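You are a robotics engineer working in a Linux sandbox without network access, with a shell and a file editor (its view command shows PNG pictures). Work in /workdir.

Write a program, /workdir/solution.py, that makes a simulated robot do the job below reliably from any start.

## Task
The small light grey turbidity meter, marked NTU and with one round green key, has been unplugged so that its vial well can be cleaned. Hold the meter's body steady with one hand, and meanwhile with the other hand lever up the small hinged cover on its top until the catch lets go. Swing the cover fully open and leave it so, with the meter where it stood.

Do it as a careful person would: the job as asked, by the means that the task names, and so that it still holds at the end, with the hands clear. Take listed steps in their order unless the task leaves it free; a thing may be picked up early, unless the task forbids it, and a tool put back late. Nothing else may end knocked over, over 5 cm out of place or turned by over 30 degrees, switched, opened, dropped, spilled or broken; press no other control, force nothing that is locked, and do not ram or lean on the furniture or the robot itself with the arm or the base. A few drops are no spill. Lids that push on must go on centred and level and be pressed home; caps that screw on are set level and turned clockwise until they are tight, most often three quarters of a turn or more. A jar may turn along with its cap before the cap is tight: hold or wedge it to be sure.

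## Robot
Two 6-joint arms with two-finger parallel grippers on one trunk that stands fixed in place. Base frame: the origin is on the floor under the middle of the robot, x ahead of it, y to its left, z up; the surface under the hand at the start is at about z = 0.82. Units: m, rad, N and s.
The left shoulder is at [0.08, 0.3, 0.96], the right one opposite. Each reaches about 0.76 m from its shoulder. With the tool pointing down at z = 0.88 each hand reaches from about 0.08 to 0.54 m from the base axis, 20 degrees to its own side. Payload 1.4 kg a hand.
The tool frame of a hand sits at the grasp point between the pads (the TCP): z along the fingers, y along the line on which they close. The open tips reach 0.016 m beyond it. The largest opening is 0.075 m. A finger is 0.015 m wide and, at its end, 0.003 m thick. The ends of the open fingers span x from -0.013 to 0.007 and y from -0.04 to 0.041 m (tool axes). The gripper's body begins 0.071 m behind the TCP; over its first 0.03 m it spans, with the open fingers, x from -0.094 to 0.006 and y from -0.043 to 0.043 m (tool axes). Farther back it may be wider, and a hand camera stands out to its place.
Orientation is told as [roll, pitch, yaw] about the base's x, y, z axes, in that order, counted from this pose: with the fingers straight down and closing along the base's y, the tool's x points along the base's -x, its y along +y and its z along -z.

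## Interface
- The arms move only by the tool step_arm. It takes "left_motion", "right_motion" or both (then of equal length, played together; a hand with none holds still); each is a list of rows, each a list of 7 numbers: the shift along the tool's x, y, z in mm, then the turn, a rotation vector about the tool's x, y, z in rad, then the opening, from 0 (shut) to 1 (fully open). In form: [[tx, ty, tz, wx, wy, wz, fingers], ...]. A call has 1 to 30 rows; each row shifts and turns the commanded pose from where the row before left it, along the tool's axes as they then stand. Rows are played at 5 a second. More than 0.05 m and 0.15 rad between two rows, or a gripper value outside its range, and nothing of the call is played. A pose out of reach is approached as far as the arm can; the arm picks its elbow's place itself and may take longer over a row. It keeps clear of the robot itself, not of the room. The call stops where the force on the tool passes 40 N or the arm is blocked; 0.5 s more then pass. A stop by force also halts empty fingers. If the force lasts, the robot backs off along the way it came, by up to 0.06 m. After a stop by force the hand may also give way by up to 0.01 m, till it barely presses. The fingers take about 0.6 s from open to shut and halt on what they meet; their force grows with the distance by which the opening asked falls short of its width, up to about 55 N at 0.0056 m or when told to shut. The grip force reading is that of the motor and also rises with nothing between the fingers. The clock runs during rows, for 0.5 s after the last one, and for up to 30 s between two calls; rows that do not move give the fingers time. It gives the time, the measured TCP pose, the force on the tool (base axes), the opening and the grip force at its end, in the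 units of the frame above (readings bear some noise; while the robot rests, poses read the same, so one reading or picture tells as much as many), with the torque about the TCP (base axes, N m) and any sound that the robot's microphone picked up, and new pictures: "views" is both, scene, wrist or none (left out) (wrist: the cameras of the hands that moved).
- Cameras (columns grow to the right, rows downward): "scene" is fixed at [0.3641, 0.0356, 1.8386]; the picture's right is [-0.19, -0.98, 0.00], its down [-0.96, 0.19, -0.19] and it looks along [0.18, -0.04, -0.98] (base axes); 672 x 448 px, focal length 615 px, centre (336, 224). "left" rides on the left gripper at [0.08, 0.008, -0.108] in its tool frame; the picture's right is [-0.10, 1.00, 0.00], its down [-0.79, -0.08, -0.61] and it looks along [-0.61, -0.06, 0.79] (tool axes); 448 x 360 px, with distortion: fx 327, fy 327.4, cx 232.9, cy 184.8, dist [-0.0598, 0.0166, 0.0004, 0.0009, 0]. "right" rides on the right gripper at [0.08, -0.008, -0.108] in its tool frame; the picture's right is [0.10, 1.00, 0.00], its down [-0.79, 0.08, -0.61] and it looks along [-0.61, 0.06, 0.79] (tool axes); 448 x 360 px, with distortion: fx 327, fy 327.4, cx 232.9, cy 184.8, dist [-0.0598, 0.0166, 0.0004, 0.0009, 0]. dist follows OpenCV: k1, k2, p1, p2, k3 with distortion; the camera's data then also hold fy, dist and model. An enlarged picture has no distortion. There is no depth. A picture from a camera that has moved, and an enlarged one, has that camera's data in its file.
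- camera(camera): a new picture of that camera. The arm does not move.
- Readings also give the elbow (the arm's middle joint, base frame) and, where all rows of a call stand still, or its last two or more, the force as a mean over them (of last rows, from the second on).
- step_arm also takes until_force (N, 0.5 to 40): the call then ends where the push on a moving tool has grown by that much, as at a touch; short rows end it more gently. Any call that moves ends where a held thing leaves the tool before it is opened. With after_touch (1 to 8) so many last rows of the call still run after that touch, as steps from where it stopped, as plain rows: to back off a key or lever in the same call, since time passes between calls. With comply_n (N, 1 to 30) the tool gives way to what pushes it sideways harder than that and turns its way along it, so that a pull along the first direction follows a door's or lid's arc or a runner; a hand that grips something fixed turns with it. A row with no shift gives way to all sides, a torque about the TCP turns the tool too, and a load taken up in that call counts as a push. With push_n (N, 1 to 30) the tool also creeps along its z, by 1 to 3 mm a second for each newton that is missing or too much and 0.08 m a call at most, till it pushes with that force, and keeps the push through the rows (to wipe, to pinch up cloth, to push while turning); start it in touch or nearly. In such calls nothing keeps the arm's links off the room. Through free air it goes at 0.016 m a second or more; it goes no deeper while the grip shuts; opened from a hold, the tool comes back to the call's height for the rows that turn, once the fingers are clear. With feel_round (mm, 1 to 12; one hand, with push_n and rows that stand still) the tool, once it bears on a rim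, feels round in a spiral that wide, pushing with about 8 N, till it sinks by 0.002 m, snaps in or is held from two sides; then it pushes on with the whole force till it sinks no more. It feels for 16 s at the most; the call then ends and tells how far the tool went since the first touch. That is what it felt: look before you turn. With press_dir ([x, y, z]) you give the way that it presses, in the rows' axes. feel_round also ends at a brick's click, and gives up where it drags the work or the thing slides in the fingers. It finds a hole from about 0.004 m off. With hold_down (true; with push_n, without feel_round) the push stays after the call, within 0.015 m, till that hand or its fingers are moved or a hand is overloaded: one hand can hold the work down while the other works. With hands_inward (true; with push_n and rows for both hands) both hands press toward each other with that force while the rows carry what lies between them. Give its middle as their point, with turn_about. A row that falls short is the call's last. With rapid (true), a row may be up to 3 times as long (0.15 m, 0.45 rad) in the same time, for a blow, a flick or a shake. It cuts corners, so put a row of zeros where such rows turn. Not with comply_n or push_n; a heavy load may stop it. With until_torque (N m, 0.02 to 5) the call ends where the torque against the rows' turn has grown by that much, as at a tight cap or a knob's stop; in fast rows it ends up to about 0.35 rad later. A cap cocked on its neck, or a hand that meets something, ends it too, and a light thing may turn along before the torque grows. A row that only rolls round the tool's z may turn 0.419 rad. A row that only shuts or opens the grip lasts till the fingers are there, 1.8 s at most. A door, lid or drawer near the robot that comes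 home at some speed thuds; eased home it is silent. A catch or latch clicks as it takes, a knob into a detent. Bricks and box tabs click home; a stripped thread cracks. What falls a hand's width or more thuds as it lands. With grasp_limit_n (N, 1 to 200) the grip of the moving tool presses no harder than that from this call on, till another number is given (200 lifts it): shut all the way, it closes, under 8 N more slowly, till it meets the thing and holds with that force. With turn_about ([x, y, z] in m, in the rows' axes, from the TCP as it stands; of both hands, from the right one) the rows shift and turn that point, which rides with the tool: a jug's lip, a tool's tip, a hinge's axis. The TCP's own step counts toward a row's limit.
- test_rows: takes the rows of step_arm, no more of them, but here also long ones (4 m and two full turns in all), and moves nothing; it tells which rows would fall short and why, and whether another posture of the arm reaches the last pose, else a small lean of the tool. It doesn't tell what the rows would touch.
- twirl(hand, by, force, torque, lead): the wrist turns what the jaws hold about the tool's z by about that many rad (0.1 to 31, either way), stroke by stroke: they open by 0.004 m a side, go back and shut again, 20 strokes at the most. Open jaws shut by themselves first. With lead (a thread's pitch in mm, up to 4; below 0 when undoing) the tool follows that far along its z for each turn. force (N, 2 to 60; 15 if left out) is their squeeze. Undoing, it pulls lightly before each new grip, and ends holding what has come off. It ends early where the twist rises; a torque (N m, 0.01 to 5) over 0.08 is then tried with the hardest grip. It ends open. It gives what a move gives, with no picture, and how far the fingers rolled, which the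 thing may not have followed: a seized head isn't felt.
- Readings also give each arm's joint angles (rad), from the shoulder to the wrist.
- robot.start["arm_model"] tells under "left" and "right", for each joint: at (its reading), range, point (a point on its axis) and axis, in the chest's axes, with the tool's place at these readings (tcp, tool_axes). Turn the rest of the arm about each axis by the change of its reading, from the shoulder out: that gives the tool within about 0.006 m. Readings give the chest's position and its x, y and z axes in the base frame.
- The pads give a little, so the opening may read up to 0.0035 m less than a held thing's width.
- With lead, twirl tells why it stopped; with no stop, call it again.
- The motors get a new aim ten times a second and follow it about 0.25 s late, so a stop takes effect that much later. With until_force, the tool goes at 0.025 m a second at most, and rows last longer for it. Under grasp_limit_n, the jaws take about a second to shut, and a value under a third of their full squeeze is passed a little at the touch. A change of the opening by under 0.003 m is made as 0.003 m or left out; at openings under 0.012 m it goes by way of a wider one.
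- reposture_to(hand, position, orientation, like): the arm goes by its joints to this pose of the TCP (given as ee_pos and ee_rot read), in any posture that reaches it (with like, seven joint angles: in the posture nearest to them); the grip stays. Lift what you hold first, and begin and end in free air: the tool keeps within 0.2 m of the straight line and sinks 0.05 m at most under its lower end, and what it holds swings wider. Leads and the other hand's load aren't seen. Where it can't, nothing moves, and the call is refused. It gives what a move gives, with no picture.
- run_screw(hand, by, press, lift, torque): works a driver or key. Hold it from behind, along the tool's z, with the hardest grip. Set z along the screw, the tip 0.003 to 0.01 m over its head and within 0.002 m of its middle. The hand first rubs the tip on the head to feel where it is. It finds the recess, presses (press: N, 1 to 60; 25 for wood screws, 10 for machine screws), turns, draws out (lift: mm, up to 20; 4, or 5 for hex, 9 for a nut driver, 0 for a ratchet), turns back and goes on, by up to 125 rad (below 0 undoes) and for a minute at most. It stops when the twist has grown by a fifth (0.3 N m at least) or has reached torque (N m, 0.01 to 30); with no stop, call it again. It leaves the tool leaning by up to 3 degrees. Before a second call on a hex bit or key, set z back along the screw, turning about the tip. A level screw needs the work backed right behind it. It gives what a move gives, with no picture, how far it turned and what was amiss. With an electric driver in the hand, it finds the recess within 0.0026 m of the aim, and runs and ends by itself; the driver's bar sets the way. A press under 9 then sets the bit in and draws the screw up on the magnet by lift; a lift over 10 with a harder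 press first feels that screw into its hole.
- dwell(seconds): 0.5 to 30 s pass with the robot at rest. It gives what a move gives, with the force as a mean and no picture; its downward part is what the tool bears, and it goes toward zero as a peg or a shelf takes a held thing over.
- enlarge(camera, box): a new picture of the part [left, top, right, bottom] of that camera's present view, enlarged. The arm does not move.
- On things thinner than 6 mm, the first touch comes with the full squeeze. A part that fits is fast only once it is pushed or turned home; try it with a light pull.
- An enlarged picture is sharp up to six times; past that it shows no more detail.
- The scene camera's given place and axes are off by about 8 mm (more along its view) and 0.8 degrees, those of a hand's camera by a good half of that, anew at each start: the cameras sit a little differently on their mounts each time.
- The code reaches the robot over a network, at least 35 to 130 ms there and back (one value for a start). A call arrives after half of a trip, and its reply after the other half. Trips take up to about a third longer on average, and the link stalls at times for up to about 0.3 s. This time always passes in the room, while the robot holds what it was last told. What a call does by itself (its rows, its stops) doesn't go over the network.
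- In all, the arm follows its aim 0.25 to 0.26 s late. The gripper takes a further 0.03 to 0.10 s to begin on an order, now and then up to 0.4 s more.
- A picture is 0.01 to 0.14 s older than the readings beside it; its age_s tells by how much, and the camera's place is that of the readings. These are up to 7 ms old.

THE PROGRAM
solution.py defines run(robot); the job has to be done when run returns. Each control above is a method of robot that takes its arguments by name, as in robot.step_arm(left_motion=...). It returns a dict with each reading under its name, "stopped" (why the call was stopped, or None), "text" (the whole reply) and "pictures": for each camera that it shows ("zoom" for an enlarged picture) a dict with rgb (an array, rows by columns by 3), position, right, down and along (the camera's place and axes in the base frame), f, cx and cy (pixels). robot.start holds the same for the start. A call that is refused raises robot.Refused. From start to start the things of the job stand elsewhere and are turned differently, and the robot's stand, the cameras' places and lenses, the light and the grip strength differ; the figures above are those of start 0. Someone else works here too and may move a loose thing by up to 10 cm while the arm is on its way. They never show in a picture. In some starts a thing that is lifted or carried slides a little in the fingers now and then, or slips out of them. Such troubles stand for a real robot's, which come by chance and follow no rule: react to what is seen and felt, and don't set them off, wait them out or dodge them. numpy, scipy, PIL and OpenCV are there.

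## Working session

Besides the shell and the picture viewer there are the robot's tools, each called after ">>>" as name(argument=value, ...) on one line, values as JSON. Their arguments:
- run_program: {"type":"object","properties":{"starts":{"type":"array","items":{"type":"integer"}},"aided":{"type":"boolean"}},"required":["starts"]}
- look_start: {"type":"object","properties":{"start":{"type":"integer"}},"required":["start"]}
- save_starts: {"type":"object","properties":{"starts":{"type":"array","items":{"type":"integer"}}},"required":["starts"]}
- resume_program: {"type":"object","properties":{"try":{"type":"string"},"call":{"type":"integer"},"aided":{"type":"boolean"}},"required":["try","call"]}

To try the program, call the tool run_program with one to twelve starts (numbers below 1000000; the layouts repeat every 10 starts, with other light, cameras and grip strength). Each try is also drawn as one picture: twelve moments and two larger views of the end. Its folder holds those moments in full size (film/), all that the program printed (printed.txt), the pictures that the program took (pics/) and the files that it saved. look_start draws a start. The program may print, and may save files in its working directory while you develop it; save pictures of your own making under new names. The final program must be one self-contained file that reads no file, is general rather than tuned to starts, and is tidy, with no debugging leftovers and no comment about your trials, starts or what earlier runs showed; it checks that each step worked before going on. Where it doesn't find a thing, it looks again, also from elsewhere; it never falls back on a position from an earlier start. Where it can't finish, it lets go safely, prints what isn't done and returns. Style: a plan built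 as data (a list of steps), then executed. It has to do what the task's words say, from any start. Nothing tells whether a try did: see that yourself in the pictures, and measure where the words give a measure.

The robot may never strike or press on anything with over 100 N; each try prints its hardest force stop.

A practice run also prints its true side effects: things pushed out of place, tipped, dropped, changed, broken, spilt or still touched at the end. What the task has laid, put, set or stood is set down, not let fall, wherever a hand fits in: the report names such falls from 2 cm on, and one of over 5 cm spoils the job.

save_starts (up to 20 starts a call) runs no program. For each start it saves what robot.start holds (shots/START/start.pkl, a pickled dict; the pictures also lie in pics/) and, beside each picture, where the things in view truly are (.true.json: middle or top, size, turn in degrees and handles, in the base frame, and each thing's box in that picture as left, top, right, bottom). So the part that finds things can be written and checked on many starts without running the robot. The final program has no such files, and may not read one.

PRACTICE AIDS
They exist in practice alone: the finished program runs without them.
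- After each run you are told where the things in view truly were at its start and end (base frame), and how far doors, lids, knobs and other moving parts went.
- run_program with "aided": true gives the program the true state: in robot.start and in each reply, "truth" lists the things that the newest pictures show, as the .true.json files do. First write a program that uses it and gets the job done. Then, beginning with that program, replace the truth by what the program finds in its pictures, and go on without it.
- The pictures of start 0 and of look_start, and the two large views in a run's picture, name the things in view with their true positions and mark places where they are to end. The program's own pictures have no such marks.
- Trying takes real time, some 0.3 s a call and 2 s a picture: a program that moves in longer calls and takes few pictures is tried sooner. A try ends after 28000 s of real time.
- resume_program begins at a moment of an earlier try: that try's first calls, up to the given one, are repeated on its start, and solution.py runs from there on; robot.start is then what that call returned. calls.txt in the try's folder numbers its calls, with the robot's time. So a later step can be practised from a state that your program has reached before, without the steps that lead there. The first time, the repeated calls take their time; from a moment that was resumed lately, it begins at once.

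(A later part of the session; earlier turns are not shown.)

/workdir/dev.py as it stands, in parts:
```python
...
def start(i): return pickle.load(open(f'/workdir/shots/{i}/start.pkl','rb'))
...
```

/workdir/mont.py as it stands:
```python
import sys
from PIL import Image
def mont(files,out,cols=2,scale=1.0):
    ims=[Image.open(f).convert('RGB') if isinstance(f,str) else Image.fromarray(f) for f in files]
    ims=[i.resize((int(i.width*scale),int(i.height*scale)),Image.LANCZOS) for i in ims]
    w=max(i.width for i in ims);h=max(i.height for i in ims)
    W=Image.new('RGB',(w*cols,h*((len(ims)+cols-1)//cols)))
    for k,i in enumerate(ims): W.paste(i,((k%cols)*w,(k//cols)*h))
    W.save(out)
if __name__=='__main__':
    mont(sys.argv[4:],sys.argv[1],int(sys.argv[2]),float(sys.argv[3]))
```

```bash
cd /workdir && cat src/b_vision.py
```

```text
# ---------------------------------------------------------------- the meter's outline

class Solid:
    """A convex block: a box whose top may slope along y, with edges rounded by a radius."""

    def __init__(self, box, slope=0.0, radius=0.0):
        low, high = box[0] + radius, box[1] - radius
        corners = np.array([[x, y, z] for x in (low[0], high[0]) for y in (low[1], high[1]) for z in (low[2], high[2])])
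        corners[1::2, 2] += slope * corners[1::2, 1]
        self.radius = radius
        self.normals = unit(np.array([[-1, 0, 0], [1, 0, 0], [0, -1, 0], [0, 1, 0], [0, 0, -1], [0, -slope, 1.0]]))
        self.offsets = (corners @ self.normals.T).max(0) + radius
        touches = np.abs(corners @ self.normals.T + radius - self.offsets) < 1e-9
        self.edges = [(corners[i], corners[j], np.flatnonzero(touches[i] & touches[j]))
                      for i in range(8) for j in range(i) if (touches[i] & touches[j]).sum() == 2]

    def crossed(self, starts, rays):
        """Whether each ray from its start passes through the block."""
        rate = rays @ self.normals.T
        room = (self.offsets - starts @ self.normals.T) / np.where(np.abs(rate) < 1e-9, 1e-9, rate)
        enter = np.where(rate < 0, room, 0).max(-1)
        return np.where(rate < 0, np.inf, room).min(-1) > np.maximum(enter, 0)

    def outline(self, eye):
        """Edges seen from the eye: the silhouette of a rounded block, all near edges of a sharp one."""
        lines = []
        for a, b, faces in self.edges:
            facing = (self.normals[faces] @ (eye - a) > self.radius).sum()
            if facing == 1 or (facing == 2 and not self.radius):
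                side = unit(np.cross(b - a, eye - a))
                side *= np.sign(side @ self.normals[faces].sum(0))
                lines.append(line(a + self.radius * side, b + self.radius * side, side))
        return np.concatenate(lines) if lines else np.zeros((0, 9))


def line(a, b, side, spacing=0.004):
    """Samples along an edge, as rows of point, direction and the direction to its outer side."""
    n = max(1, int(np.linalg.norm(b - a) / spacing))
    points = a + (np.arange(n)[:, None] + 0.5) / n * (b - a)
    return np.c_[points, np.tile(unit(b - a), (n, 1)), np.tile(side, (n, 1))]


def loop(corners, spacing=0.004):
    middle = np.mean(corners, 0)
    return np.concatenate([line(a, b, unit((a + b) / 2 - middle), spacing)
                           for a, b in zip(corners, np.roll(corners, -1, 0))])


def panel_frame(half, front, rear):
    corners = ((-half, front), (half, front), (half, rear), (-half, rear))
    return loop(np.array([on_panel(x, y, 0.002) for x, y in corners]))


BODY_SOLIDS = [Solid(CONSOLE, PANEL_SLOPE, 0.006), Solid(DECK, radius=0.006), Solid(TOWER)]
COVER_SOLID = Solid(COVER)
BEZEL_OUTER = panel_frame(0.053, -0.0678, -0.0298)
BEZEL_INNER = panel_frame(0.050, -0.0653, -0.0332)
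GREEN_KEY = loop(np.array([on_panel(0.04 + 0.0095 * np.cos(a), -0.0928 + 0.009 * np.sin(a), 0.0024)
                           for a in np.linspace(0, 2 * np.pi, 16, endpoint=False)]))
BOW_LINES = [(BAR + [s * x0, 0, z0], BAR + [s * x1, 0, z1]) for s in (-1, 1) for x0, z0, x1, z1 in (
    (0.0, 0.0, 0.0125, 0.0), (0.016, -0.0008, 0.0192, -0.004), (BAR_HALF, -0.0075, BAR_HALF, -0.025))]
DARK, EITHER, BRIGHT = 1, 0, -1


def meter_outline(eye, angle):
    """Visible edge samples of the meter (in its frame), their polarity, and which ones ride on the cover."""
    hinge = cover_pose(angle)
    cover_eye = apply(inverse(hinge), [eye])[0]
    bow = []
    for a, b in BOW_LINES:
        side = unit(np.cross(b - a, cover_eye - a))
        if abs(unit(b - a) @ unit(cover_eye - a)) < 0.95:
            bow += [line(a + s * BAR_RADIUS * side, b + s * BAR_RADIUS * side, s * side, 0.0016) for s in (-1, 1)]
    parts = [(s.outline(eye), BRIGHT if s.radius else EITHER, s, False) for s in BODY_SOLIDS]
    parts += [(COVER_SOLID.outline(cover_eye), EITHER, COVER_SOLID, True), (np.concatenate(bow), DARK, None, True)]
    if BODY_SOLIDS[0].normals[5] @ unit(eye - on_panel(0, -0.05)) > 0.15:
        parts += [(edge, polarity, BODY_SOLIDS[0], False)
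                  for edge, polarity in ((BEZEL_OUTER, DARK), (BEZEL_INNER, BRIGHT), (GREEN_KEY, DARK))]
    samples, polarities, moving = [], [], []
    for edge, polarity, own, on_cover in parts:
        if on_cover:
            edge = np.c_[apply(hinge, edge[:, :3]), edge[:, 3:6] @ hinge[:3, :3].T, edge[:, 6:] @ hinge[:3, :3].T]
        rays = unit(eye - edge[:, :3])
        starts = edge[:, :3] + 0.003 * rays
        seen = np.ones(len(edge), bool)
        for solid in BODY_SOLIDS + [COVER_SOLID]:
            if solid is not own:
                frame = inverse(hinge) if solid is COVER_SOLID else np.eye(4)
                seen &= ~solid.crossed(apply(frame, starts), rays @ frame[:3, :3].T)
                if polarity == BRIGHT and edge is not BEZEL_INNER:
                    seen &= ~solid.crossed(apply(frame, starts), -rays @ frame[:3, :3].T)
        samples.append(edge[seen])
        polarities.append(np.full(seen.sum(), polarity))
        moving.append(np.full(seen.sum(), on_cover))
    return np.concatenate(samples), np.concatenate(polarities), np.concatenate(moving)


# ---------------------------------------------------------------- pictures

class View:
    """An undistorted picture with its camera, its brightness gradients and a mask of what the robot hides."""

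    BINS = 16

    def __init__(self, picture):
        self.focal = np.array([picture["f"], picture.get("fy", picture["f"])], float)
        self.centre = np.array([picture["cx"], picture["cy"]], float)
        self.rgb = np.ascontiguousarray(picture["rgb"])
        self.size = np.array(self.rgb.shape[1::-1])
        if picture.get("dist") is not None:
            K = np.array([[self.focal[0], 0, self.centre[0]], [0, self.focal[1], self.centre[1]], [0, 0, 1]])
            maps = cv2.initUndistortRectifyMap(K, np.array(picture["dist"], float), None, K,
                                               tuple(map(int, self.size)), cv2.CV_32FC1)
            self.rgb = cv2.remap(self.rgb, *maps, cv2.INTER_CUBIC, borderMode=cv2.BORDER_REPLICATE)
        axes = np.c_[picture["right"], picture["down"], picture["along"]]
        self.camera = pose(Rotation.from_matrix(axes).as_matrix(), picture["position"])
        grey = (self.rgb @ np.array([0.5, 0.25, 0.25])).astype(np.float32)
        grey = cv2.GaussianBlur(grey / max(np.percentile(grey, 97), 60), (0, 0), 0.9)
        self.gradient = np.dstack([cv2.Sobel(grey, -1, 1, 0), cv2.Sobel(grey, -1, 0, 1)]) / 8
        self.hidden = np.zeros(grey.shape, np.uint8)

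    def project(self, local):
        return self.centre + self.focal * local[..., :2] / np.maximum(local[..., 2:], 0.01)

    def pixels(self, points):
        return self.project(apply(inverse(self.camera), points))

    def hide(self, centres, radii):
        """Masks the convex outline of some spheres."""
        local = apply(inverse(self.camera), centres)
        ahead = local[:, 2] > 0.02
        if ahead.any():
            turn = np.linspace(0, 2 * np.pi, 8, endpoint=False)
            ring = np.c_[np.cos(turn), np.sin(turn), 0 * turn]
            rim = self.project(local[ahead, None] + radii[ahead, None, None] * ring).reshape(-1, 2)
            cv2.fillConvexPoly(self.hidden, cv2.convexHull(np.clip(rim, -5000, 5000).astype(np.int32)), 1)

    def shows(self, uv, border=4):
        inside = ((uv > border) & (uv < self.size - 1 - border)).all(-1)
        at = np.clip(np.rint(uv), 0, self.size - 1).astype(int)
        return inside & (self.hidden[at[..., 1], at[..., 0]] == 0)

    def edges(self, T, samples):
        """Pixels and outward normals of edge samples whose frame is at T in the camera's frame."""
        uv = self.project(apply(T, samples[:, :3]))
        along = self.project(apply(T, samples[:, :3] + 1e-4 * samples[:, 3:6])) - uv
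        outward = self.project(apply(T, samples[:, :3] + 1e-4 * samples[:, 6:])) - uv
        normal = unit(along[..., ::-1] * [1, -1] + 1e-12)
        return uv, normal * np.sign((normal * outward).sum(-1, keepdims=True) + 1e-12)

    def edge_maps(self, spread):
        """Per direction, then per direction of either sign: how clearly such an edge lies within spread pixels."""
        strength = np.linalg.norm(self.gradient, axis=-1) + 1e-6
        disc = cv2.getStructuringElement(cv2.MORPH_ELLIPSE, (2 * spread + 1,) * 2)
        maps = []
        for a in np.arange(self.BINS) * 2 * np.pi / self.BINS:
            agreement = np.maximum(self.gradient @ np.float32([np.cos(a), np.sin(a)]) / strength, 0)
            response = strength ** 2 / (strength ** 2 + 0.02 ** 2) * agreement ** 8
            maps.append(cv2.GaussianBlur(cv2.dilate(response, disc), (0, 0), spread / 2))
        maps = np.array(maps)
        maps = np.concatenate([maps, 0.7 * np.maximum(maps, np.roll(maps, self.BINS // 2, 0))])
        maps[:, self.hidden > 0] = maps[:, [0, -1]] = maps[:, :, [0, -1]] = 0.3
        return maps

    def agreement(self, maps, uv, normal, polarity):
        turn = np.arctan2(normal[..., 1], normal[..., 0]) + np.pi * (polarity == BRIGHT)
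        layer = np.rint(turn * self.BINS / (2 * np.pi)).astype(int) % self.BINS + self.BINS * (polarity == EITHER)
        at = np.clip(np.rint(uv), 0, self.size - 1).astype(int)
        return maps[layer, at[..., 1], at[..., 0]].mean(-1)

    def nearest_edges(self, uv, normal, polarity, reach):
        """Offset along each normal to the best edge within reach, and how clear that edge is (0 to 1)."""
        steps = np.arange(-reach - 0.5, reach + 0.51, 0.5)
        at = (uv[:, None] + steps[:, None] * normal[:, None]).astype(np.float32)
        gradient = cv2.remap(self.gradient, at[..., 0], at[..., 1], cv2.INTER_LINEAR)
        across = (gradient * normal[:, None]).sum(-1)
        across = np.where(polarity[:, None] == EITHER, np.abs(across), across * polarity[:, None])
        before, here, after = across[:, :-2], across[:, 1:-1], across[:, 2:]
        peak = (here > before) & (here >= after) & (here > 0.85 * np.linalg.norm(gradient[:, 1:-1], axis=-1))
        clear = np.where(peak, here ** 2 / (here ** 2 + 0.012 ** 2), 0)
        best = (clear * np.exp(-(steps[1:-1] / reach) ** 2)).argmax(1)
        i = np.arange(len(uv))
        curve = np.minimum(before[i, best] - 2 * here[i, best] + after[i, best], -1e-9)
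        fine = np.clip(0.25 * (before[i, best] - after[i, best]) / curve, -0.25, 0.25)
        return steps[1:-1][best] + fine, clear[i, best]


def fit_edges(view, outline, x, sigma, reaches):
    """Adjusts the parameters x (zero-mean prior with sigma) so that an outline lies on the picture's edges.

    outline(x) gives samples, their polarity, and a function from parameters to their places in the camera's
    frame. Returns the parameters, their covariance, and for each visible sample how well it is matched.
    """
    x, covariance, matched = np.array(x, float), np.diag(sigma ** 2), np.zeros(0)
    for reach in reaches:
        frame, samples, polarity, place = outline(x)
        uv, normal = view.edges(frame, samples)
        seen = view.shows(uv)
        if seen.sum() < 12:
            return x, covariance, np.zeros(0)
        uv, normal = uv[seen], normal[seen]
        offset, clear = view.nearest_edges(uv, normal, polarity[seen], reach)
        J = np.stack([((view.project(place(x + 1e-5 * e)[seen]) - uv) * normal).sum(-1) / 1e-5
                      for e in np.eye(len(x))], -1)
        step = np.zeros(len(x))
        for _ in range(5):
            miss = offset - J @ step
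            weight = clear / (1 + (miss / (0.4 * reach)) ** 2) ** 2 / 2.0 ** 2
            covariance = np.linalg.inv(J.T @ (J * weight[:, None]) + np.diag(sigma ** -2.0))
            step = covariance @ (J.T @ (weight * offset) - x / sigma ** 2)
        x = x + step
        matched = clear * np.exp(-(miss / 1.8) ** 2)
    return x, covariance, matched


def nudged(camera, x):
    """A camera pose turned by x[:3] about its own axes and shifted by x[3:6] along them."""
    return camera @ pose(turn_matrix(x[..., :3]), x[..., 3:6])


class Sighting:
    """The meter fitted in one picture. Parameters: the camera's error (6), the meter's x, y, yaw, the cover."""

    def __init__(self, view, camera, meter, angle, sigma, x=np.zeros(10), reaches=(8, 6, 4, 3, 2.5, 2, 2)):
        def state(x):
            return (nudged(camera, x), pose(rot(2, x[8]) @ meter[:3, :3], meter[:3, 3] + [x[6], x[7], 0]),
                    angle + x[9])

        def outline(x):
            C, M, a = state(x)
            samples, polarity, moving = meter_outline((inverse(M) @ C)[:3, 3], a)
            self.on_cover = moving[view.shows(view.project(apply(inverse(C) @ M, samples[:, :3])))]

            def place(y):
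                C, M, b = state(y)
                points = np.where(moving[:, None], apply(cover_pose(b - a), samples[:, :3]), samples[:, :3])
                return apply(inverse(C) @ M, points)

            return inverse(C) @ M, samples, polarity, place

        self.x, self.covariance, self.matched = fit_edges(view, outline, x, sigma, reaches)
        self.camera, self.meter, self.angle = state(self.x)
        self.support = self.matched.mean() if len(self.matched) else 0.0
        self.score = (self.matched - 0.25).sum() - ((self.x / sigma) ** 2).sum()


SCENE_ERROR = [0.008] * 3 + [0.005, 0.005, 0.008]
SEARCH_AREA = ((0.25, 0.85), (-0.35, 0.45))


def best_apart(scores, places, count, apart):
    """Indices of the best few scores whose places lie apart."""
    chosen, scores = [], scores.copy()
    while len(chosen) < count and np.isfinite(scores).any():
        chosen.append(scores.argmax())
        scores[np.linalg.norm(places - places[chosen[-1]], axis=-1) < apart] = -np.inf
    return chosen


def search_meter(view):
    """Seeks the meter's body anywhere on the bench in a scene picture."""
    maps = view.edge_maps(4)
    grid = np.stack(np.meshgrid(*[np.arange(a, b, 0.01) for a, b in SEARCH_AREA], [BENCH_Z]), -1).reshape(-1, 3)
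    uv = view.pixels(grid + [0, 0, PANEL_TOP])
    inside = ((uv > 0) & (uv < view.size - 1)).all(-1)
    grid, uv = grid[inside], uv[inside].astype(int)
    brightness = cv2.blur(view.rgb.mean(-1), (41, 41))[uv[:, 1], uv[:, 0]]
    grid = grid[brightness > 1.3 * np.percentile(brightness, 20)]
    if not len(grid):
        return None
    scores, meters = [], []
    for yaw in np.radians(np.arange(0, 360, 5)):
        M = pose(rot(2, yaw), grid)
        eye = (inverse(pose(rot(2, yaw), np.median(grid, 0))) @ view.camera)[:3, 3]
        samples, polarity, moving = meter_outline(eye, 0.0)
        use = np.flatnonzero(~moving & (polarity != EITHER))[::3]
        scores.append(view.agreement(maps, *view.edges(inverse(view.camera) @ M, samples[use]), polarity[use]))
        meters.append(M)
    scores, meters = np.concatenate(scores), np.concatenate(meters)
    places = np.c_[meters[:, :2, 3], 0.12 * meters[:, :2, 0]]
    found = [sight_from_scene(view, meters[i], 0.0) for i in best_apart(scores, places, 4, 0.04)]
    return max(found, key=lambda s: s.score)


def sight_from_scene(view, meter, angle, reaches=(8, 6, 4, 3)):
    """Fits the meter near a known pose in a scene picture, with the cover at whatever angle fits best."""
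    sigma = np.array(SCENE_ERROR + [0.03, 0.03, 0.2, 0.02])
    body = Sighting(view, view.camera, meter, angle, sigma, reaches=reaches)
    maps = view.edge_maps(2)
    frame = inverse(body.camera) @ body.meter
    angles, scores = np.radians(np.arange(0, 91, 2.0)), []
    for a in angles:
        samples, polarity, moving = meter_outline(inverse(frame)[:3, 3], a)
        scores.append(view.agreement(maps, *view.edges(frame, samples[moving]), polarity[moving]))
    sigma[9] = 0.1
    fits = [Sighting(view, view.camera, meter, angles[i], sigma, np.r_[body.x[:9], 0], (4, 3, 2, 2))
            for i in best_apart(np.array(scores), angles[:, None], 3, 0.07)]
    return max(fits, key=lambda s: s.score)


def sight_from_hand(view, camera, meter, angle, doubt, angle_doubt):
    """Finds where a hand camera truly is from its picture of the meter; doubt scales the search."""
    sigma = np.r_[doubt * np.array([0.06] * 3 + [0.014] * 3), 1e-5, 1e-5, 1e-5, angle_doubt]
    maps = view.edge_maps(4)
    samples, polarity, _ = meter_outline((inverse(meter) @ camera)[:3, 3], angle)
    samples, polarity = samples[::2], polarity[::2]
    span = np.arange(-int(22 * doubt), int(22 * doubt) + 1) * 4.0
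    shifts = np.stack(np.meshgrid(span, span), -1).reshape(-1, 2)
    turns = np.c_[shifts[:, 1], -shifts[:, 0], np.zeros((len(shifts), 8))] / view.focal[0]
    bar = apply(inverse(camera) @ meter @ cover_pose(angle), [BAR])[0]
    scores, guesses = [], []
    for roll in np.linspace(-1.5, 1.5, 5) * sigma[2]:
        for nearer in np.linspace(-2.1, 2.1, 7) * sigma[5]:
            spin = roll * unit(bar)
            x = np.r_[spin, nearer * unit(bar), np.zeros(4)]
            uv, normal = view.edges(inverse(nudged(camera, x)) @ meter, samples)
            near = ((uv > -span[-1]) & (uv < view.size + span[-1])).all(-1)
            if near.sum() > 12:
                fit = view.agreement(maps, uv[near] + shifts[:, None], normal[near], polarity[near])
                guesses.append(x + turns)
                scores.append((fit - 0.3) * near.sum() - 0.2 * ((guesses[-1] / sigma) ** 2).sum(-1))
    if not scores:
        return None
    scores, guesses = np.concatenate(scores), np.concatenate(guesses)
    fits = [Sighting(view, camera, meter, angle, sigma, guesses[i], (12, 9, 7, 5, 4, 3, 2.5, 2, 2))
            for i in best_apart(scores, guesses[:, :6] / sigma[:6], 5, 0.9)]
    return max(fits, key=lambda s: s.score)


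# Outline of a finger as the hand camera sees it, from its outer side over the tip to the pad's far edge.
FINGER_OUTLINE = np.array([
    [0.0109, 0.0205, -0.0396], [0.0055, 0.0078, -0.0096], [0.0062, 0.0028, 0.0154], [0.0057, 0.0002, 0.0158],
    [-0.0046, -0.0001, 0.0158], [-0.0192, 0.0001, 0.0003], [-0.0436, 0.0016, -0.0283]])
FINGER_SIDES = np.array([[0, 1, 0], [0, 1, 0], [0, 0, 1], [0, -1, 0], [0, -1, 0], [0, -1, 0.0]])
MOUNT_ERROR = np.array([0.004] * 3 + [0.003, 0.003, 0.006])


def calibrate_mount(view, mount, opening):
    """The camera's true pose in the tool frame, from where the fingers appear, and how well they matched."""
    finger = np.concatenate([line(a, b, side, 0.0005 if side[2] else 0.0012)
                             for a, b, side in zip(FINGER_OUTLINE, FINGER_OUTLINE[1:], FINGER_SIDES)])
    finger[:, 1] += opening / 2
    samples = np.r_[finger, finger * np.tile([1, -1, 1], 3)]
    polarity = np.full(len(samples), EITHER)

    def outline(x):
        return (inverse(nudged(mount, x)), samples, polarity,
                lambda y: apply(inverse(nudged(mount, y)), samples[:, :3]))

    span = np.linspace(-0.0105, 0.0105, 15)
    guesses = np.stack(np.meshgrid(0, 0, 0, span, span, 1.6 * span[::2]), -1).reshape(-1, 6)
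    frames = inverse(nudged(mount, guesses))
    scores = view.agreement(view.edge_maps(2), *view.edges(frames, samples), polarity)
    fits = [fit_edges(view, outline, guesses[i], MOUNT_ERROR, (5, 4, 3, 2, 2))
            for i in best_apart(scores, guesses, 4, 0.004)]
    x, _, matched = max(fits, key=lambda f: f[2].sum() - ((f[0] / MOUNT_ERROR) ** 2).sum())
    return nudged(mount, x), matched.sum() / len(samples)


# ---------------------------------------------------------------- the tall dispenser bottle beside the meter

BOTTLE = [(0.066, 0.005), (0.066, 0.14), (0.026, 0.21)]
BOTTLE_CAPS = [[(0.031, 0.212), (0.031, 0.243)], [(0.027, 0.345), (0.027, 0.362)]]
SPOUT_LENGTH, SPOUT_TOP, SPOUT_TIP = 0.13, 0.235, 0.165


def find_dispenser(view):
    """The pose of the brown bottle with green caps (x along its spout), or None if the picture shows none."""
    r, g, b = np.moveaxis(cv2.GaussianBlur(view.rgb, (0, 0), 1.2).astype(np.float32) + 4, -1, 0)
    tint = [np.median(c) / np.median(g) for c in (r, b)]
    r, b = r / tint[0], b / tint[1]
    brown = (r > 1.4 * g) & (r > 1.5 * b) & (g > 0.2 * r)
    green = (g > 1.25 * r) & (g > 1.03 * b) & (g > 40)
    count, _, stats, middles = cv2.connectedComponentsWithStats(brown.astype(np.uint8))
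    if count < 2 or stats[1:, 4].max() < 500:
        return None
    ray = view.camera[:3, :3] @ np.r_[(middles[1 + stats[1:, 4].argmax()] - view.centre) / view.focal, 1]
    if ray[2] > -0.2:
        return None
    foot = view.camera[:3, 3] + ray * (BENCH_Z + 0.09 - view.camera[2, 3]) / ray[2] - [0, 0, 0.09]
    turn = np.radians(np.arange(0, 360, 5))
    ring = np.c_[np.cos(turn), np.sin(turn), 0 * turn]
    gains = [np.where(view.hidden > 0, 0, gain) for gain in (np.where(brown, 1, -0.4), np.where(green, 2, -0.8))]

    def overlap(foot):
        total = 0
        for profile, gain in [(BOTTLE, gains[0])] + [(cap, gains[1]) for cap in BOTTLE_CAPS]:
            rim = view.pixels(np.concatenate([foot + radius * ring + [0, 0, z] for radius, z in profile]))
            mask = np.zeros(brown.shape, np.uint8)
            cv2.fillConvexPoly(mask, cv2.convexHull(np.rint(rim).astype(np.int32)), 1)
            total += gain[mask > 0].sum()
        return total

    for step in (0.03, 0.02, 0.02, 0.01, 0.01, 0.005, 0.005, 0.002, 0.002):
        foot = max([foot] + list(foot + step * ring[::9]), key=overlap)
    thin = cv2.morphologyEx(np.minimum(r, g), cv2.MORPH_TOPHAT, np.ones((13, 13), np.uint8))
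    thin = cv2.GaussianBlur(np.minimum(thin, 50), (0, 0), 1.5)
    uv = view.pixels(foot + [0, 0, SPOUT_TOP] + np.linspace(0.045, 0.12, 16)[:, None] * ring[:, None])
    at = np.clip(np.rint(uv), 0, view.size - 1).astype(int)
    line_seen = np.where(view.shows(uv), thin[at[..., 1], at[..., 0]], 15).mean(-1)
    facing_user = 5 * np.cos(turn - np.pi)
    return pose(rot(2, turn[(line_seen + facing_user).argmax()]), foot)
```

```bash
cd /workdir && cat src/x_lib.py src/e4.py; ls runs; ls shots/0 shots/0/pics
```

```text
import numpy as np, pickle, json
from scipy.spatial.transform import Rotation as Rot
np.set_printoptions(precision=4,suppress=True,linewidth=200)
R0=np.diag([-1.,1,-1])
def rx(a): return Rot.from_rotvec([a,0,0]).as_matrix()
def ry(a): return Rot.from_rotvec([0,a,0]).as_matrix()
def rz(a): return Rot.from_rotvec([0,0,a]).as_matrix()
def pose(R,p):
    T=np.eye(4);T[:3,:3]=R;T[:3,3]=p;return T
def rpy2R(r): return Rot.from_euler('xyz',r).as_matrix()@R0
def R2rpy(R): return Rot.from_matrix(R@R0.T).as_euler('xyz')
def read(r,h): return pose(rpy2R(r[h+'_ee_rot']),r[h+'_ee_pos'])
L1,L2,L3=0.264,0.2522,0.074
WT=np.array([-0.044,0,-0.1663]);BEND=0.2403
LIM=np.array([[-2.58,3.02],[-1.536,2.059],[0.035,3.054],[-1.536,1.536],[0.035,3.107],[-2.059,2.059]])
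def fk(h,q):
    s=1 if h=='right' else -1
    B=np.array([0.06,-0.3*s,0.96]);H=rz(s*q[0]);d=lambda a:H@np.array([np.sin(a),0,np.cos(a)])
    S=B+H@[0.02,0,0];E=S+L1*d(q[1]);F=E+L2*d(q[1]+q[2]-BEND);a=q[1]+q[2]+q[3];W=F+L3*d(a)
    R=H@ry(a-np.pi)@rx(-s*(q[4]-np.pi/2))@rz(-s*q[5])@R0
    return pose(R,W-R@WT)
def ik(h,T):
    s=1 if h=='right' else -1
    R=T[:3,:3];W=T[:3,3]+R@WT-np.array([0.06,-0.3*s,0.96])
    b=np.arctan2(W[1],W[0]);M=rz(-b)@R@R0.T
    al,be,ga=Rot.from_matrix(M).as_euler('YXZ')
    a=al+np.pi
    r=np.hypot(W[0],W[1])-0.02-L3*np.sin(a);z=W[2]-L3*np.cos(a);D=np.hypot(r,z)
    c=(D*D-L1*L1-L2*L2)/(2*L1*L2)
    if abs(c)>1: return None
    e=np.arccos(c);a2=np.arctan2(r,z)-np.arctan2(L2*np.sin(e),L1+L2*np.cos(e))
    q=np.array([s*b,a2,e+BEND,a-a2-e-BEND,np.pi/2-s*be,-s*ga])
    q[3]=(q[3]+np.pi)%(2*np.pi)-np.pi
    return q
def jq(r,h): return np.delete(np.array(r[h+'_joint angles']),2)
def rows_between(Ts,w,maxd=0.02,maxa=0.1):
    rows=[]
    for A,B in zip(Ts[:-1],Ts[1:]):
        rv=Rot.from_matrix(A[:3,:3].T@B[:3,:3]).as_rotvec();dp=B[:3,3]-A[:3,3]
        n=max(1,int(np.ceil(max(np.linalg.norm(dp)/maxd,np.linalg.norm(rv)/maxa))))
        for k in range(n):
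            Rk=A[:3,:3]@Rot.from_rotvec(rv*k/n).as_matrix()
            rows.append([*(Rk.T@dp/n*1000),*(rv/n),w])
    return [[float(x) for x in r] for r in rows]
class Bot:
    def __init__(s,robot):
        s.robot=robot;s.r=dict(robot.start);s.w={'left':1.0,'right':1.0};s.log=[]
        s.cmd={h:read(s.r,h) for h in s.w}
    def T(s,h): return read(s.r,h)
    def upd(s,r):
        s.r.update(r);s.log.append(r);return r
    def go(s,h,Ts,w=None,maxd=0.02,maxa=0.1,views='none',**kw):
        if w is not None: s.w[h]=w
        if not isinstance(Ts,list): Ts=[Ts]
        rows=rows_between([s.cmd[h]]+Ts,s.w[h],maxd,maxa)
        for i in range(0,len(rows),30):
            r=s.upd(s.robot.step_arm(**{h+'_motion':rows[i:i+30]},views=views if i+30>=len(rows) else 'none',**kw))
            if r['stopped']:
                print('STOP',r['stopped']);s.cmd[h]=s.T(h);return r
        s.cmd[h]=Ts[-1];return r
    def show(s,h,tag=''):
        T=s.T(h);C=s.cmd[h]
        print(tag,h,'t',s.r['time_s'],'pos',T[:3,3],'err mm',((T[:3,3]-C[:3,3])*1000).round(1),'deg',np.degrees(Rot.from_matrix(T[:3,:3]@C[:3,:3].T).as_rotvec()).round(1),'F',s.r[h+'_force'],'w',s.r[h+'_width'],s.r[h+'_gripper_force'])
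    def zoom(s,p,half):
        cam=s.robot.start['pictures']['scene'];u,v=proj(cam,p)
        u=np.clip(u,half*1.5,672-half*1.5);v=np.clip(v,half,448-half)
        return s.upd(s.robot.enlarge(camera='scene',box=[int(u-half*1.5),int(v-half),int(u+half*1.5),int(v+half)]))
    def save(s): pickle.dump([s.robot.start]+s.log,open('log.pkl','wb'))
def proj(cam,p):
    d=np.array(p)-cam['position']
    return cam['cx']+cam['f']*d@cam['right']/(d@cam['along']),cam['cy']+cam['f']*d@cam['down']/(d@cam['along'])
def meterT(truth):
    t={x['name']:x for x in truth}['turbidity meter']
    return pose(rz(np.radians(t['yaw'])),[*t['centre'][:2],0.82])
def tool(p,head,lean,roll=0):
    return pose(rz(np.radians(head))@ry(-np.radians(lean))@R0@rz(np.radians(roll)),p)
def lid(r):
    t={x['name']:x for x in r.get('truth',[])}
    m=t.get('turbidity meter',{})
    return t.get('turbidity meter lid',{}).get('now'),m.get('centre'),m.get('yaw'),m.get('tilt')
def grip_pose(th,phi,psi,flip,depth=0.006):
    th,phi,psi=np.radians([th,phi,psi])
    R=rx(-th);P=np.array([0,.097,.089]);bar=P+R@(np.array([0,.04,.146])-P)
    R=rx(-phi)@ry(psi)@rz(flip*np.pi)@R0
    return pose(R,bar-R@np.array([-0.005,0,depth]))
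def settle(b,h,T,n=2,views='none'):
    for i in range(n):
        C=b.cmd[h].copy();C[:3,3]+=T[:3,3]-b.T(h)[:3,3];b.go(h,C,views=views if i==n-1 else 'none')
        print('   settle',((b.T(h)[:3,3]-T[:3,3])*1000).round(1))
def rel(b,h,A,B,**kw):
    C=b.cmd[h];D=pose(B[:3,:3]@A[:3,:3].T@C[:3,:3],C[:3,3]+B[:3,3]-A[:3,3]);return b.go(h,D,**kw)

def extra(r): return [l for l in r['text'].split('\n') if not l.startswith(('left','right','chest','time'))]
def run(robot):
    b=Bot(robot);M=meterT(robot.start['truth']);h='left'
    T=b.T(h);T[2,3]=1.03;b.go(h,T,w=.5)
    gp=lambda th:M@grip_pose(th,th*.75,-30,0)
    G=gp(0);print(ik(h,G));A=G.copy();A[:3,3]-=0.06*G[:3,2]
    b.go(h,A,w=0.5);settle(b,h,A,1,'wrist');rel(b,h,A,G);settle(b,h,G,2,'wrist')
    b.w[h]=0;r=b.upd(robot.step_arm(left_motion=[[0,0,0,0,0,0,0]],grasp_limit_n=25,views='both'));b.show(h);print(lid(r))
    for th in (20,40,60,70,80,90,95,100,105,110):
        N=gp(th);r=rel(b,h,G,N,views='scene',maxd=.005,maxa=.06);G=N
        print(th,lid(r),((b.T(h)[:3,3]-G[:3,3])*1000).round(1),r['left_force'],r['left_width'],extra(r))
    b.w[h]=.5;r=b.upd(robot.step_arm(left_motion=[[0,0,0,0,0,0,.5]]*8,views='both'));print('open',lid(r),extra(r))
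    A=G.copy();A[:3,3]-=0.06*G[:3,2];r=rel(b,h,G,A,views='both');print('back',lid(r),extra(r))
    b.zoom((M@[0,.09,.12,1])[:3],45)
    T=b.T(h);T[2,3]+=.1;b.go(h,T)
    for P in (tool((M@[-.02,-.0,.17,1])[:3],-10,25,60),tool((M@[-.05,.02,.2,1])[:3],-20,20,30)):
        print(ik(h,P));b.go(h,P,w=1,views='wrist');b.upd(robot.enlarge(camera='left',box=[0,0,448,300]))
    robot.dwell(seconds=1);print(lid(robot.camera(camera='scene')))
    b.save()
002_start2
003_start4
003_start6
004_start3
005_start3
006_start3
007_start13
shots/0:
pics
start.pkl

shots/0/pics:
000_left.json
000_left.png
000_left.true.json
000_right.json
000_right.png
000_right.true.json
000_scene.json
000_scene.png
000_scene.true.json
```

View /workdir/start0/pics/000_scene.png

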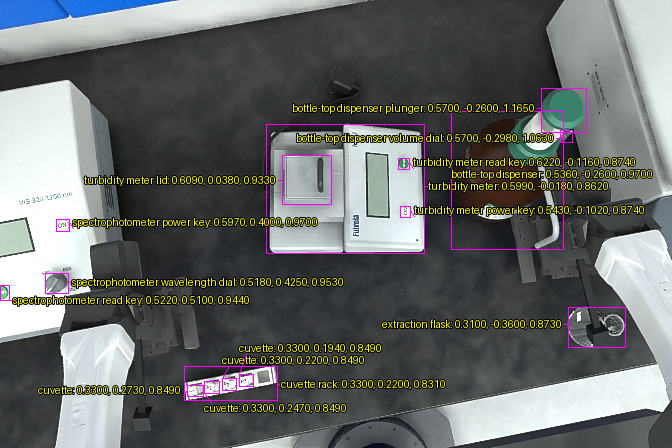

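```bash
cd /workdir && python3 mont.py /tmp/all.png 3 0.8 shots/{1,2,3,4,5,6,7,8,9}/pics/000_scene.png; cat shots/0/pics/000_scene.true.json | head -c 3500; ls runs/007_start13 runs/007_start13/pics; cat runs/007_start13/printed.txt; python3 -c "
import pickle
s=pickle.load(open('shots/0/start.pkl','rb'))
print(s.keys());print(s['arm_model']['left']['range'])"
```

```text
{"time_s": 0.0, "things": [{"name": "turbidity meter", "centre": [0.599, -0.018, 0.862], "size": [0.2, 0.25, 0.085], "yaw": -10.0, "tilt": 0, "foot_top_z": [0.82, 0.905], "box": [266, 124, 424, 253]}, {"name": "turbidity meter lid", "centre": [0.609, 0.038, 0.933], "handles": [[0.606, 0.021, 0.966]], "moves": "turns", "axis": [-0.98, 0.18, 0.0], "pivot": [0.616, 0.077, 0.909], "now": -0.0, "shut_open": [0.0, 90.0], "box": [282, 155, 331, 204]}, {"name": "cuvette", "centre": [0.33, 0.273, 0.849], "size": [0.013, 0.013, 0.05], "yaw": -84.0, "tilt": 0, "foot_top_z": [0.824, 0.874], "box": [187, 385, 203, 396]}, {"name": "cuvette", "centre": [0.33, 0.247, 0.849], "size": [0.013, 0.013, 0.05], "yaw": -113.0, "tilt": 0, "foot_top_z": [0.824, 0.874], "box": [204, 381, 219, 393]}, {"name": "cuvette", "centre": [0.33, 0.22, 0.849], "size": [0.013, 0.013, 0.05], "yaw": -113.0, "tilt": 0, "foot_top_z": [0.824, 0.874], "box": [222, 378, 236, 390]}, {"name": "extraction flask", "centre": [0.31, -0.36, 0.873], "size": [0.064, 0.064, 0.105], "yaw": -90.0, "tilt": 0, "foot_top_z": [0.82, 0.925], "box": [568, 307, 625, 347]}, {"name": "cuvette rack", "centre": [0.33, 0.22, 0.831], "size": [0.143, 0.026, 0.022], "yaw": -90.0, "tilt": 0, "foot_top_z": [0.82, 0.842], "box": [184, 366, 277, 400]}, {"name": "cuvette", "centre": [0.33, 0.194, 0.849], "size": [0.013, 0.013, 0.05], "yaw": -89.0, "tilt": 0, "foot_top_z": [0.824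, 0.874], "box": [239, 374, 253, 386]}, {"name": "bottle-top dispenser", "centre": [0.536, -0.26, 0.97], "size": [0.132, 0.201, 0.3], "yaw": -90.0, "tilt": 0, "foot_top_z": [0.82, 1.12], "box": [451, 111, 563, 249]}, {"name": "spectrophotometer wavelength dial", "centre": [0.518, 0.425, 0.953], "handles": [[0.518, 0.425, 0.954]], "moves": "turns", "axis": [0.33, 0.0, -0.94], "pivot": [0.522, 0.425, 0.942], "now": 0.0, "shut_open": [0.0, 270.0], "box": [45, 273, 68, 293]}, {"name": "spectrophotometer power key", "centre": [0.597, 0.4, 0.97], "handles": [[0.596, 0.4, 0.972]], "moves": "slides", "axis": [0.33, 0.0, -0.94], "now": -0.0, "shut_open": [0.0, 0.002], "box": [56, 219, 69, 231]}, {"name": "bottle-top dispenser volume dial", "centre": [0.57, -0.298, 1.063], "handles": [[0.57, -0.297, 1.063]], "moves": "turns", "axis": [0.0, 1.0, 0.0], "pivot": [0.57, -0.29, 1.063], "now": 90.0, "shut_open": [0.0, 180.0], "box": [560, 130, 572, 142]}, {"name": "turbidity meter power key", "centre": [0.543, -0.102, 0.874], "handles": [[0.543, -0.103, 0.875]], "moves": "slides", "axis": [0.06, 0.32, -0.94], "now": -0.0, "shut_open": [0.0, 0.002], "box": [400, 206, 410, 217]}, {"name": "spectrophotometer read key", "centre": [0.522, 0.51, 0.944], "handles": [[0.521, 0.51, 0.946]], "moves": "slides", "axis": [0.33, 0.0, -0.94], "now": -0.0, "shut_open": [0.0, 0.002], "box": [0, 285, 9, 300]}, {"name": "turbidity meter read key", "centre": [0.622, -0.116, 0.874], "handles": [[0.622, -0.117, 0.875]], "moves": "slides", "axis": [0.06, 0.32, -0.94], "now": -0.0, "shut_open": [0.0, 0.002], "box": [398, 158, 409, 169]}, {"name": "bottle-top dispenser plunger", "centre": [0.57, -0.26, 1.165], "handles": [[0.57, -0.26, 1.182]], "moves": "slides", "axis": [0.0, 0.0, -1.0], "now": -0.0, "shut_open":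 [0.0, 0.035], "box": [541, 88, 586, 132]}]}runs/007_start13:
calls.txt
film
film.png
log.pkl
pics
printed.txt
solution.py

runs/007_start13/pics:
000_left.json
000_left.png
000_right.json
000_right.png
000_scene.json
000_scene.png
004_left.json
004_left.png
007_left.json
007_left.png
008_left.json
008_left.png
008_scene.json
008_scene.png
009_scene.json
009_scene.png
010_scene.json
010_scene.png
011_scene.json
011_scene.png
012_scene.json
012_scene.png
013_scene.json
013_scene.png
014_scene.json
014_scene.png
015_scene.json
015_scene.png
016_scene.json
016_scene.png
017_scene.json
017_scene.png
018_scene.json
018_scene.png
019_left.json
019_left.png
019_scene.json
019_scene.png
020_left.json
020_left.png
020_scene.json
020_scene.png
021_zoom.json
021_zoom.png
023_left.json
023_left.png
025_zoom.json
025_zoom.png
026_left.json
026_left.png
027_zoom.json
027_zoom.png
029_scene.json
029_scene.png
[0.5503 0.6076 1.0918 1.119  1.9902 0.8824]
   settle [ 0.9 -0.4  0.9]
   settle [-0.   0.4 -4. ]
   settle [ 0.5  0.  -1.4]
 left t 10.7 pos [0.4801 0.0865 0.9662] err mm [ -2.3   1.1 -17.5] deg [ 0.6 -0.2 -0.2] F [-0.6, 0.7, 0.6] w 0.0086 34.9
(0.0, [0.503, 0.051, 0.862], 23.0, 0)
20 (14.1, [0.503, 0.051, 0.862], 23.0, 0) [ 3.  -5.4 -5.1] [5.8, -5.5, 2.3] 0.0086 []
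40 (31.6, [0.503, 0.051, 0.862], 23.0, 0) [ 4.6 -9.7 -2.2] [7.4, -5.5, 1.5] 0.0086 []
60 (51.5, [0.503, 0.051, 0.862], 23.0, 0) [ 3.7 -9.6  2.4] [5.9, -2.6, -0.2] 0.0086 []
70 (61.5, [0.503, 0.051, 0.862], 23.0, 0) [ 2.7 -9.2  4.7] [5.2, -3.4, 1.7] 0.0086 []
80 (72.1, [0.503, 0.051, 0.862], 23.0, 0) [ 1.1 -7.5  5.8] [4.2, -1.8, 2.1] 0.0086 []
90 (81.8, [0.503, 0.051, 0.862], 23.0, 0) [ 0.2 -6.6  7.6] [2.8, -1.0, 3.2] 0.0086 []
95 (86.5, [0.503, 0.051, 0.862], 23.0, 0) [-0.1 -6.1  7.8] [-1.5, -0.6, 5.5] 0.0086 []
100 (90.0, [0.503, 0.051, 0.862], 23.0, 0) [-0.1 -6.6  9.7] [-2.9, -1.4, 6.9] 0.0086 []
105 (90.0, [0.503, 0.051, 0.862], 23.0, 0) [  1.  -10.2  14.7] [-0.2, -5.3, 7.9] 0.0086 []
110 (90.0, [0.503, 0.051, 0.862], 23.0, 0) [  2.  -12.4  20.2] [2.2, -7.5, 8.3] 0.0086 []
open (90.0, [0.503, 0.051, 0.862], 23.0, 0) []
back (90.0, [0.503, 0.051, 0.862], 23.0, 0) []
[ 0.6595  0.7128  0.8634  1.1741  1.7691 -0.6017]
[ 0.6296  0.7036  0.7091  1.3925  1.6656 -0.2592]
(-0.0, [0.503, 0.051, 0.862], 23.0, 0)
dict_keys(['stopped', 'text', 'time_s', 'left_ee_pos', 'left_ee_rot', 'left_force', 'left_wrist_torque', 'left_width', 'left_gripper_force', 'left_joint angles', 'left_elbow', 'right_ee_pos', 'right_ee_rot', 'right_force', 'right_wrist_torque', 'right_width', 'right_gripper_force', 'right_joint angles', 'right_elbow', 'chest position', 'chest axes', 'pictures', 'arm_model'])
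[[-2.58309, 3.01942], [-1.53589, 2.05949], [0.0, 0.0], [0.03491, 3.05433], [-1.53589, 1.53589], [0.03491, 3.10669], [-2.05949, 2.05949]]
```

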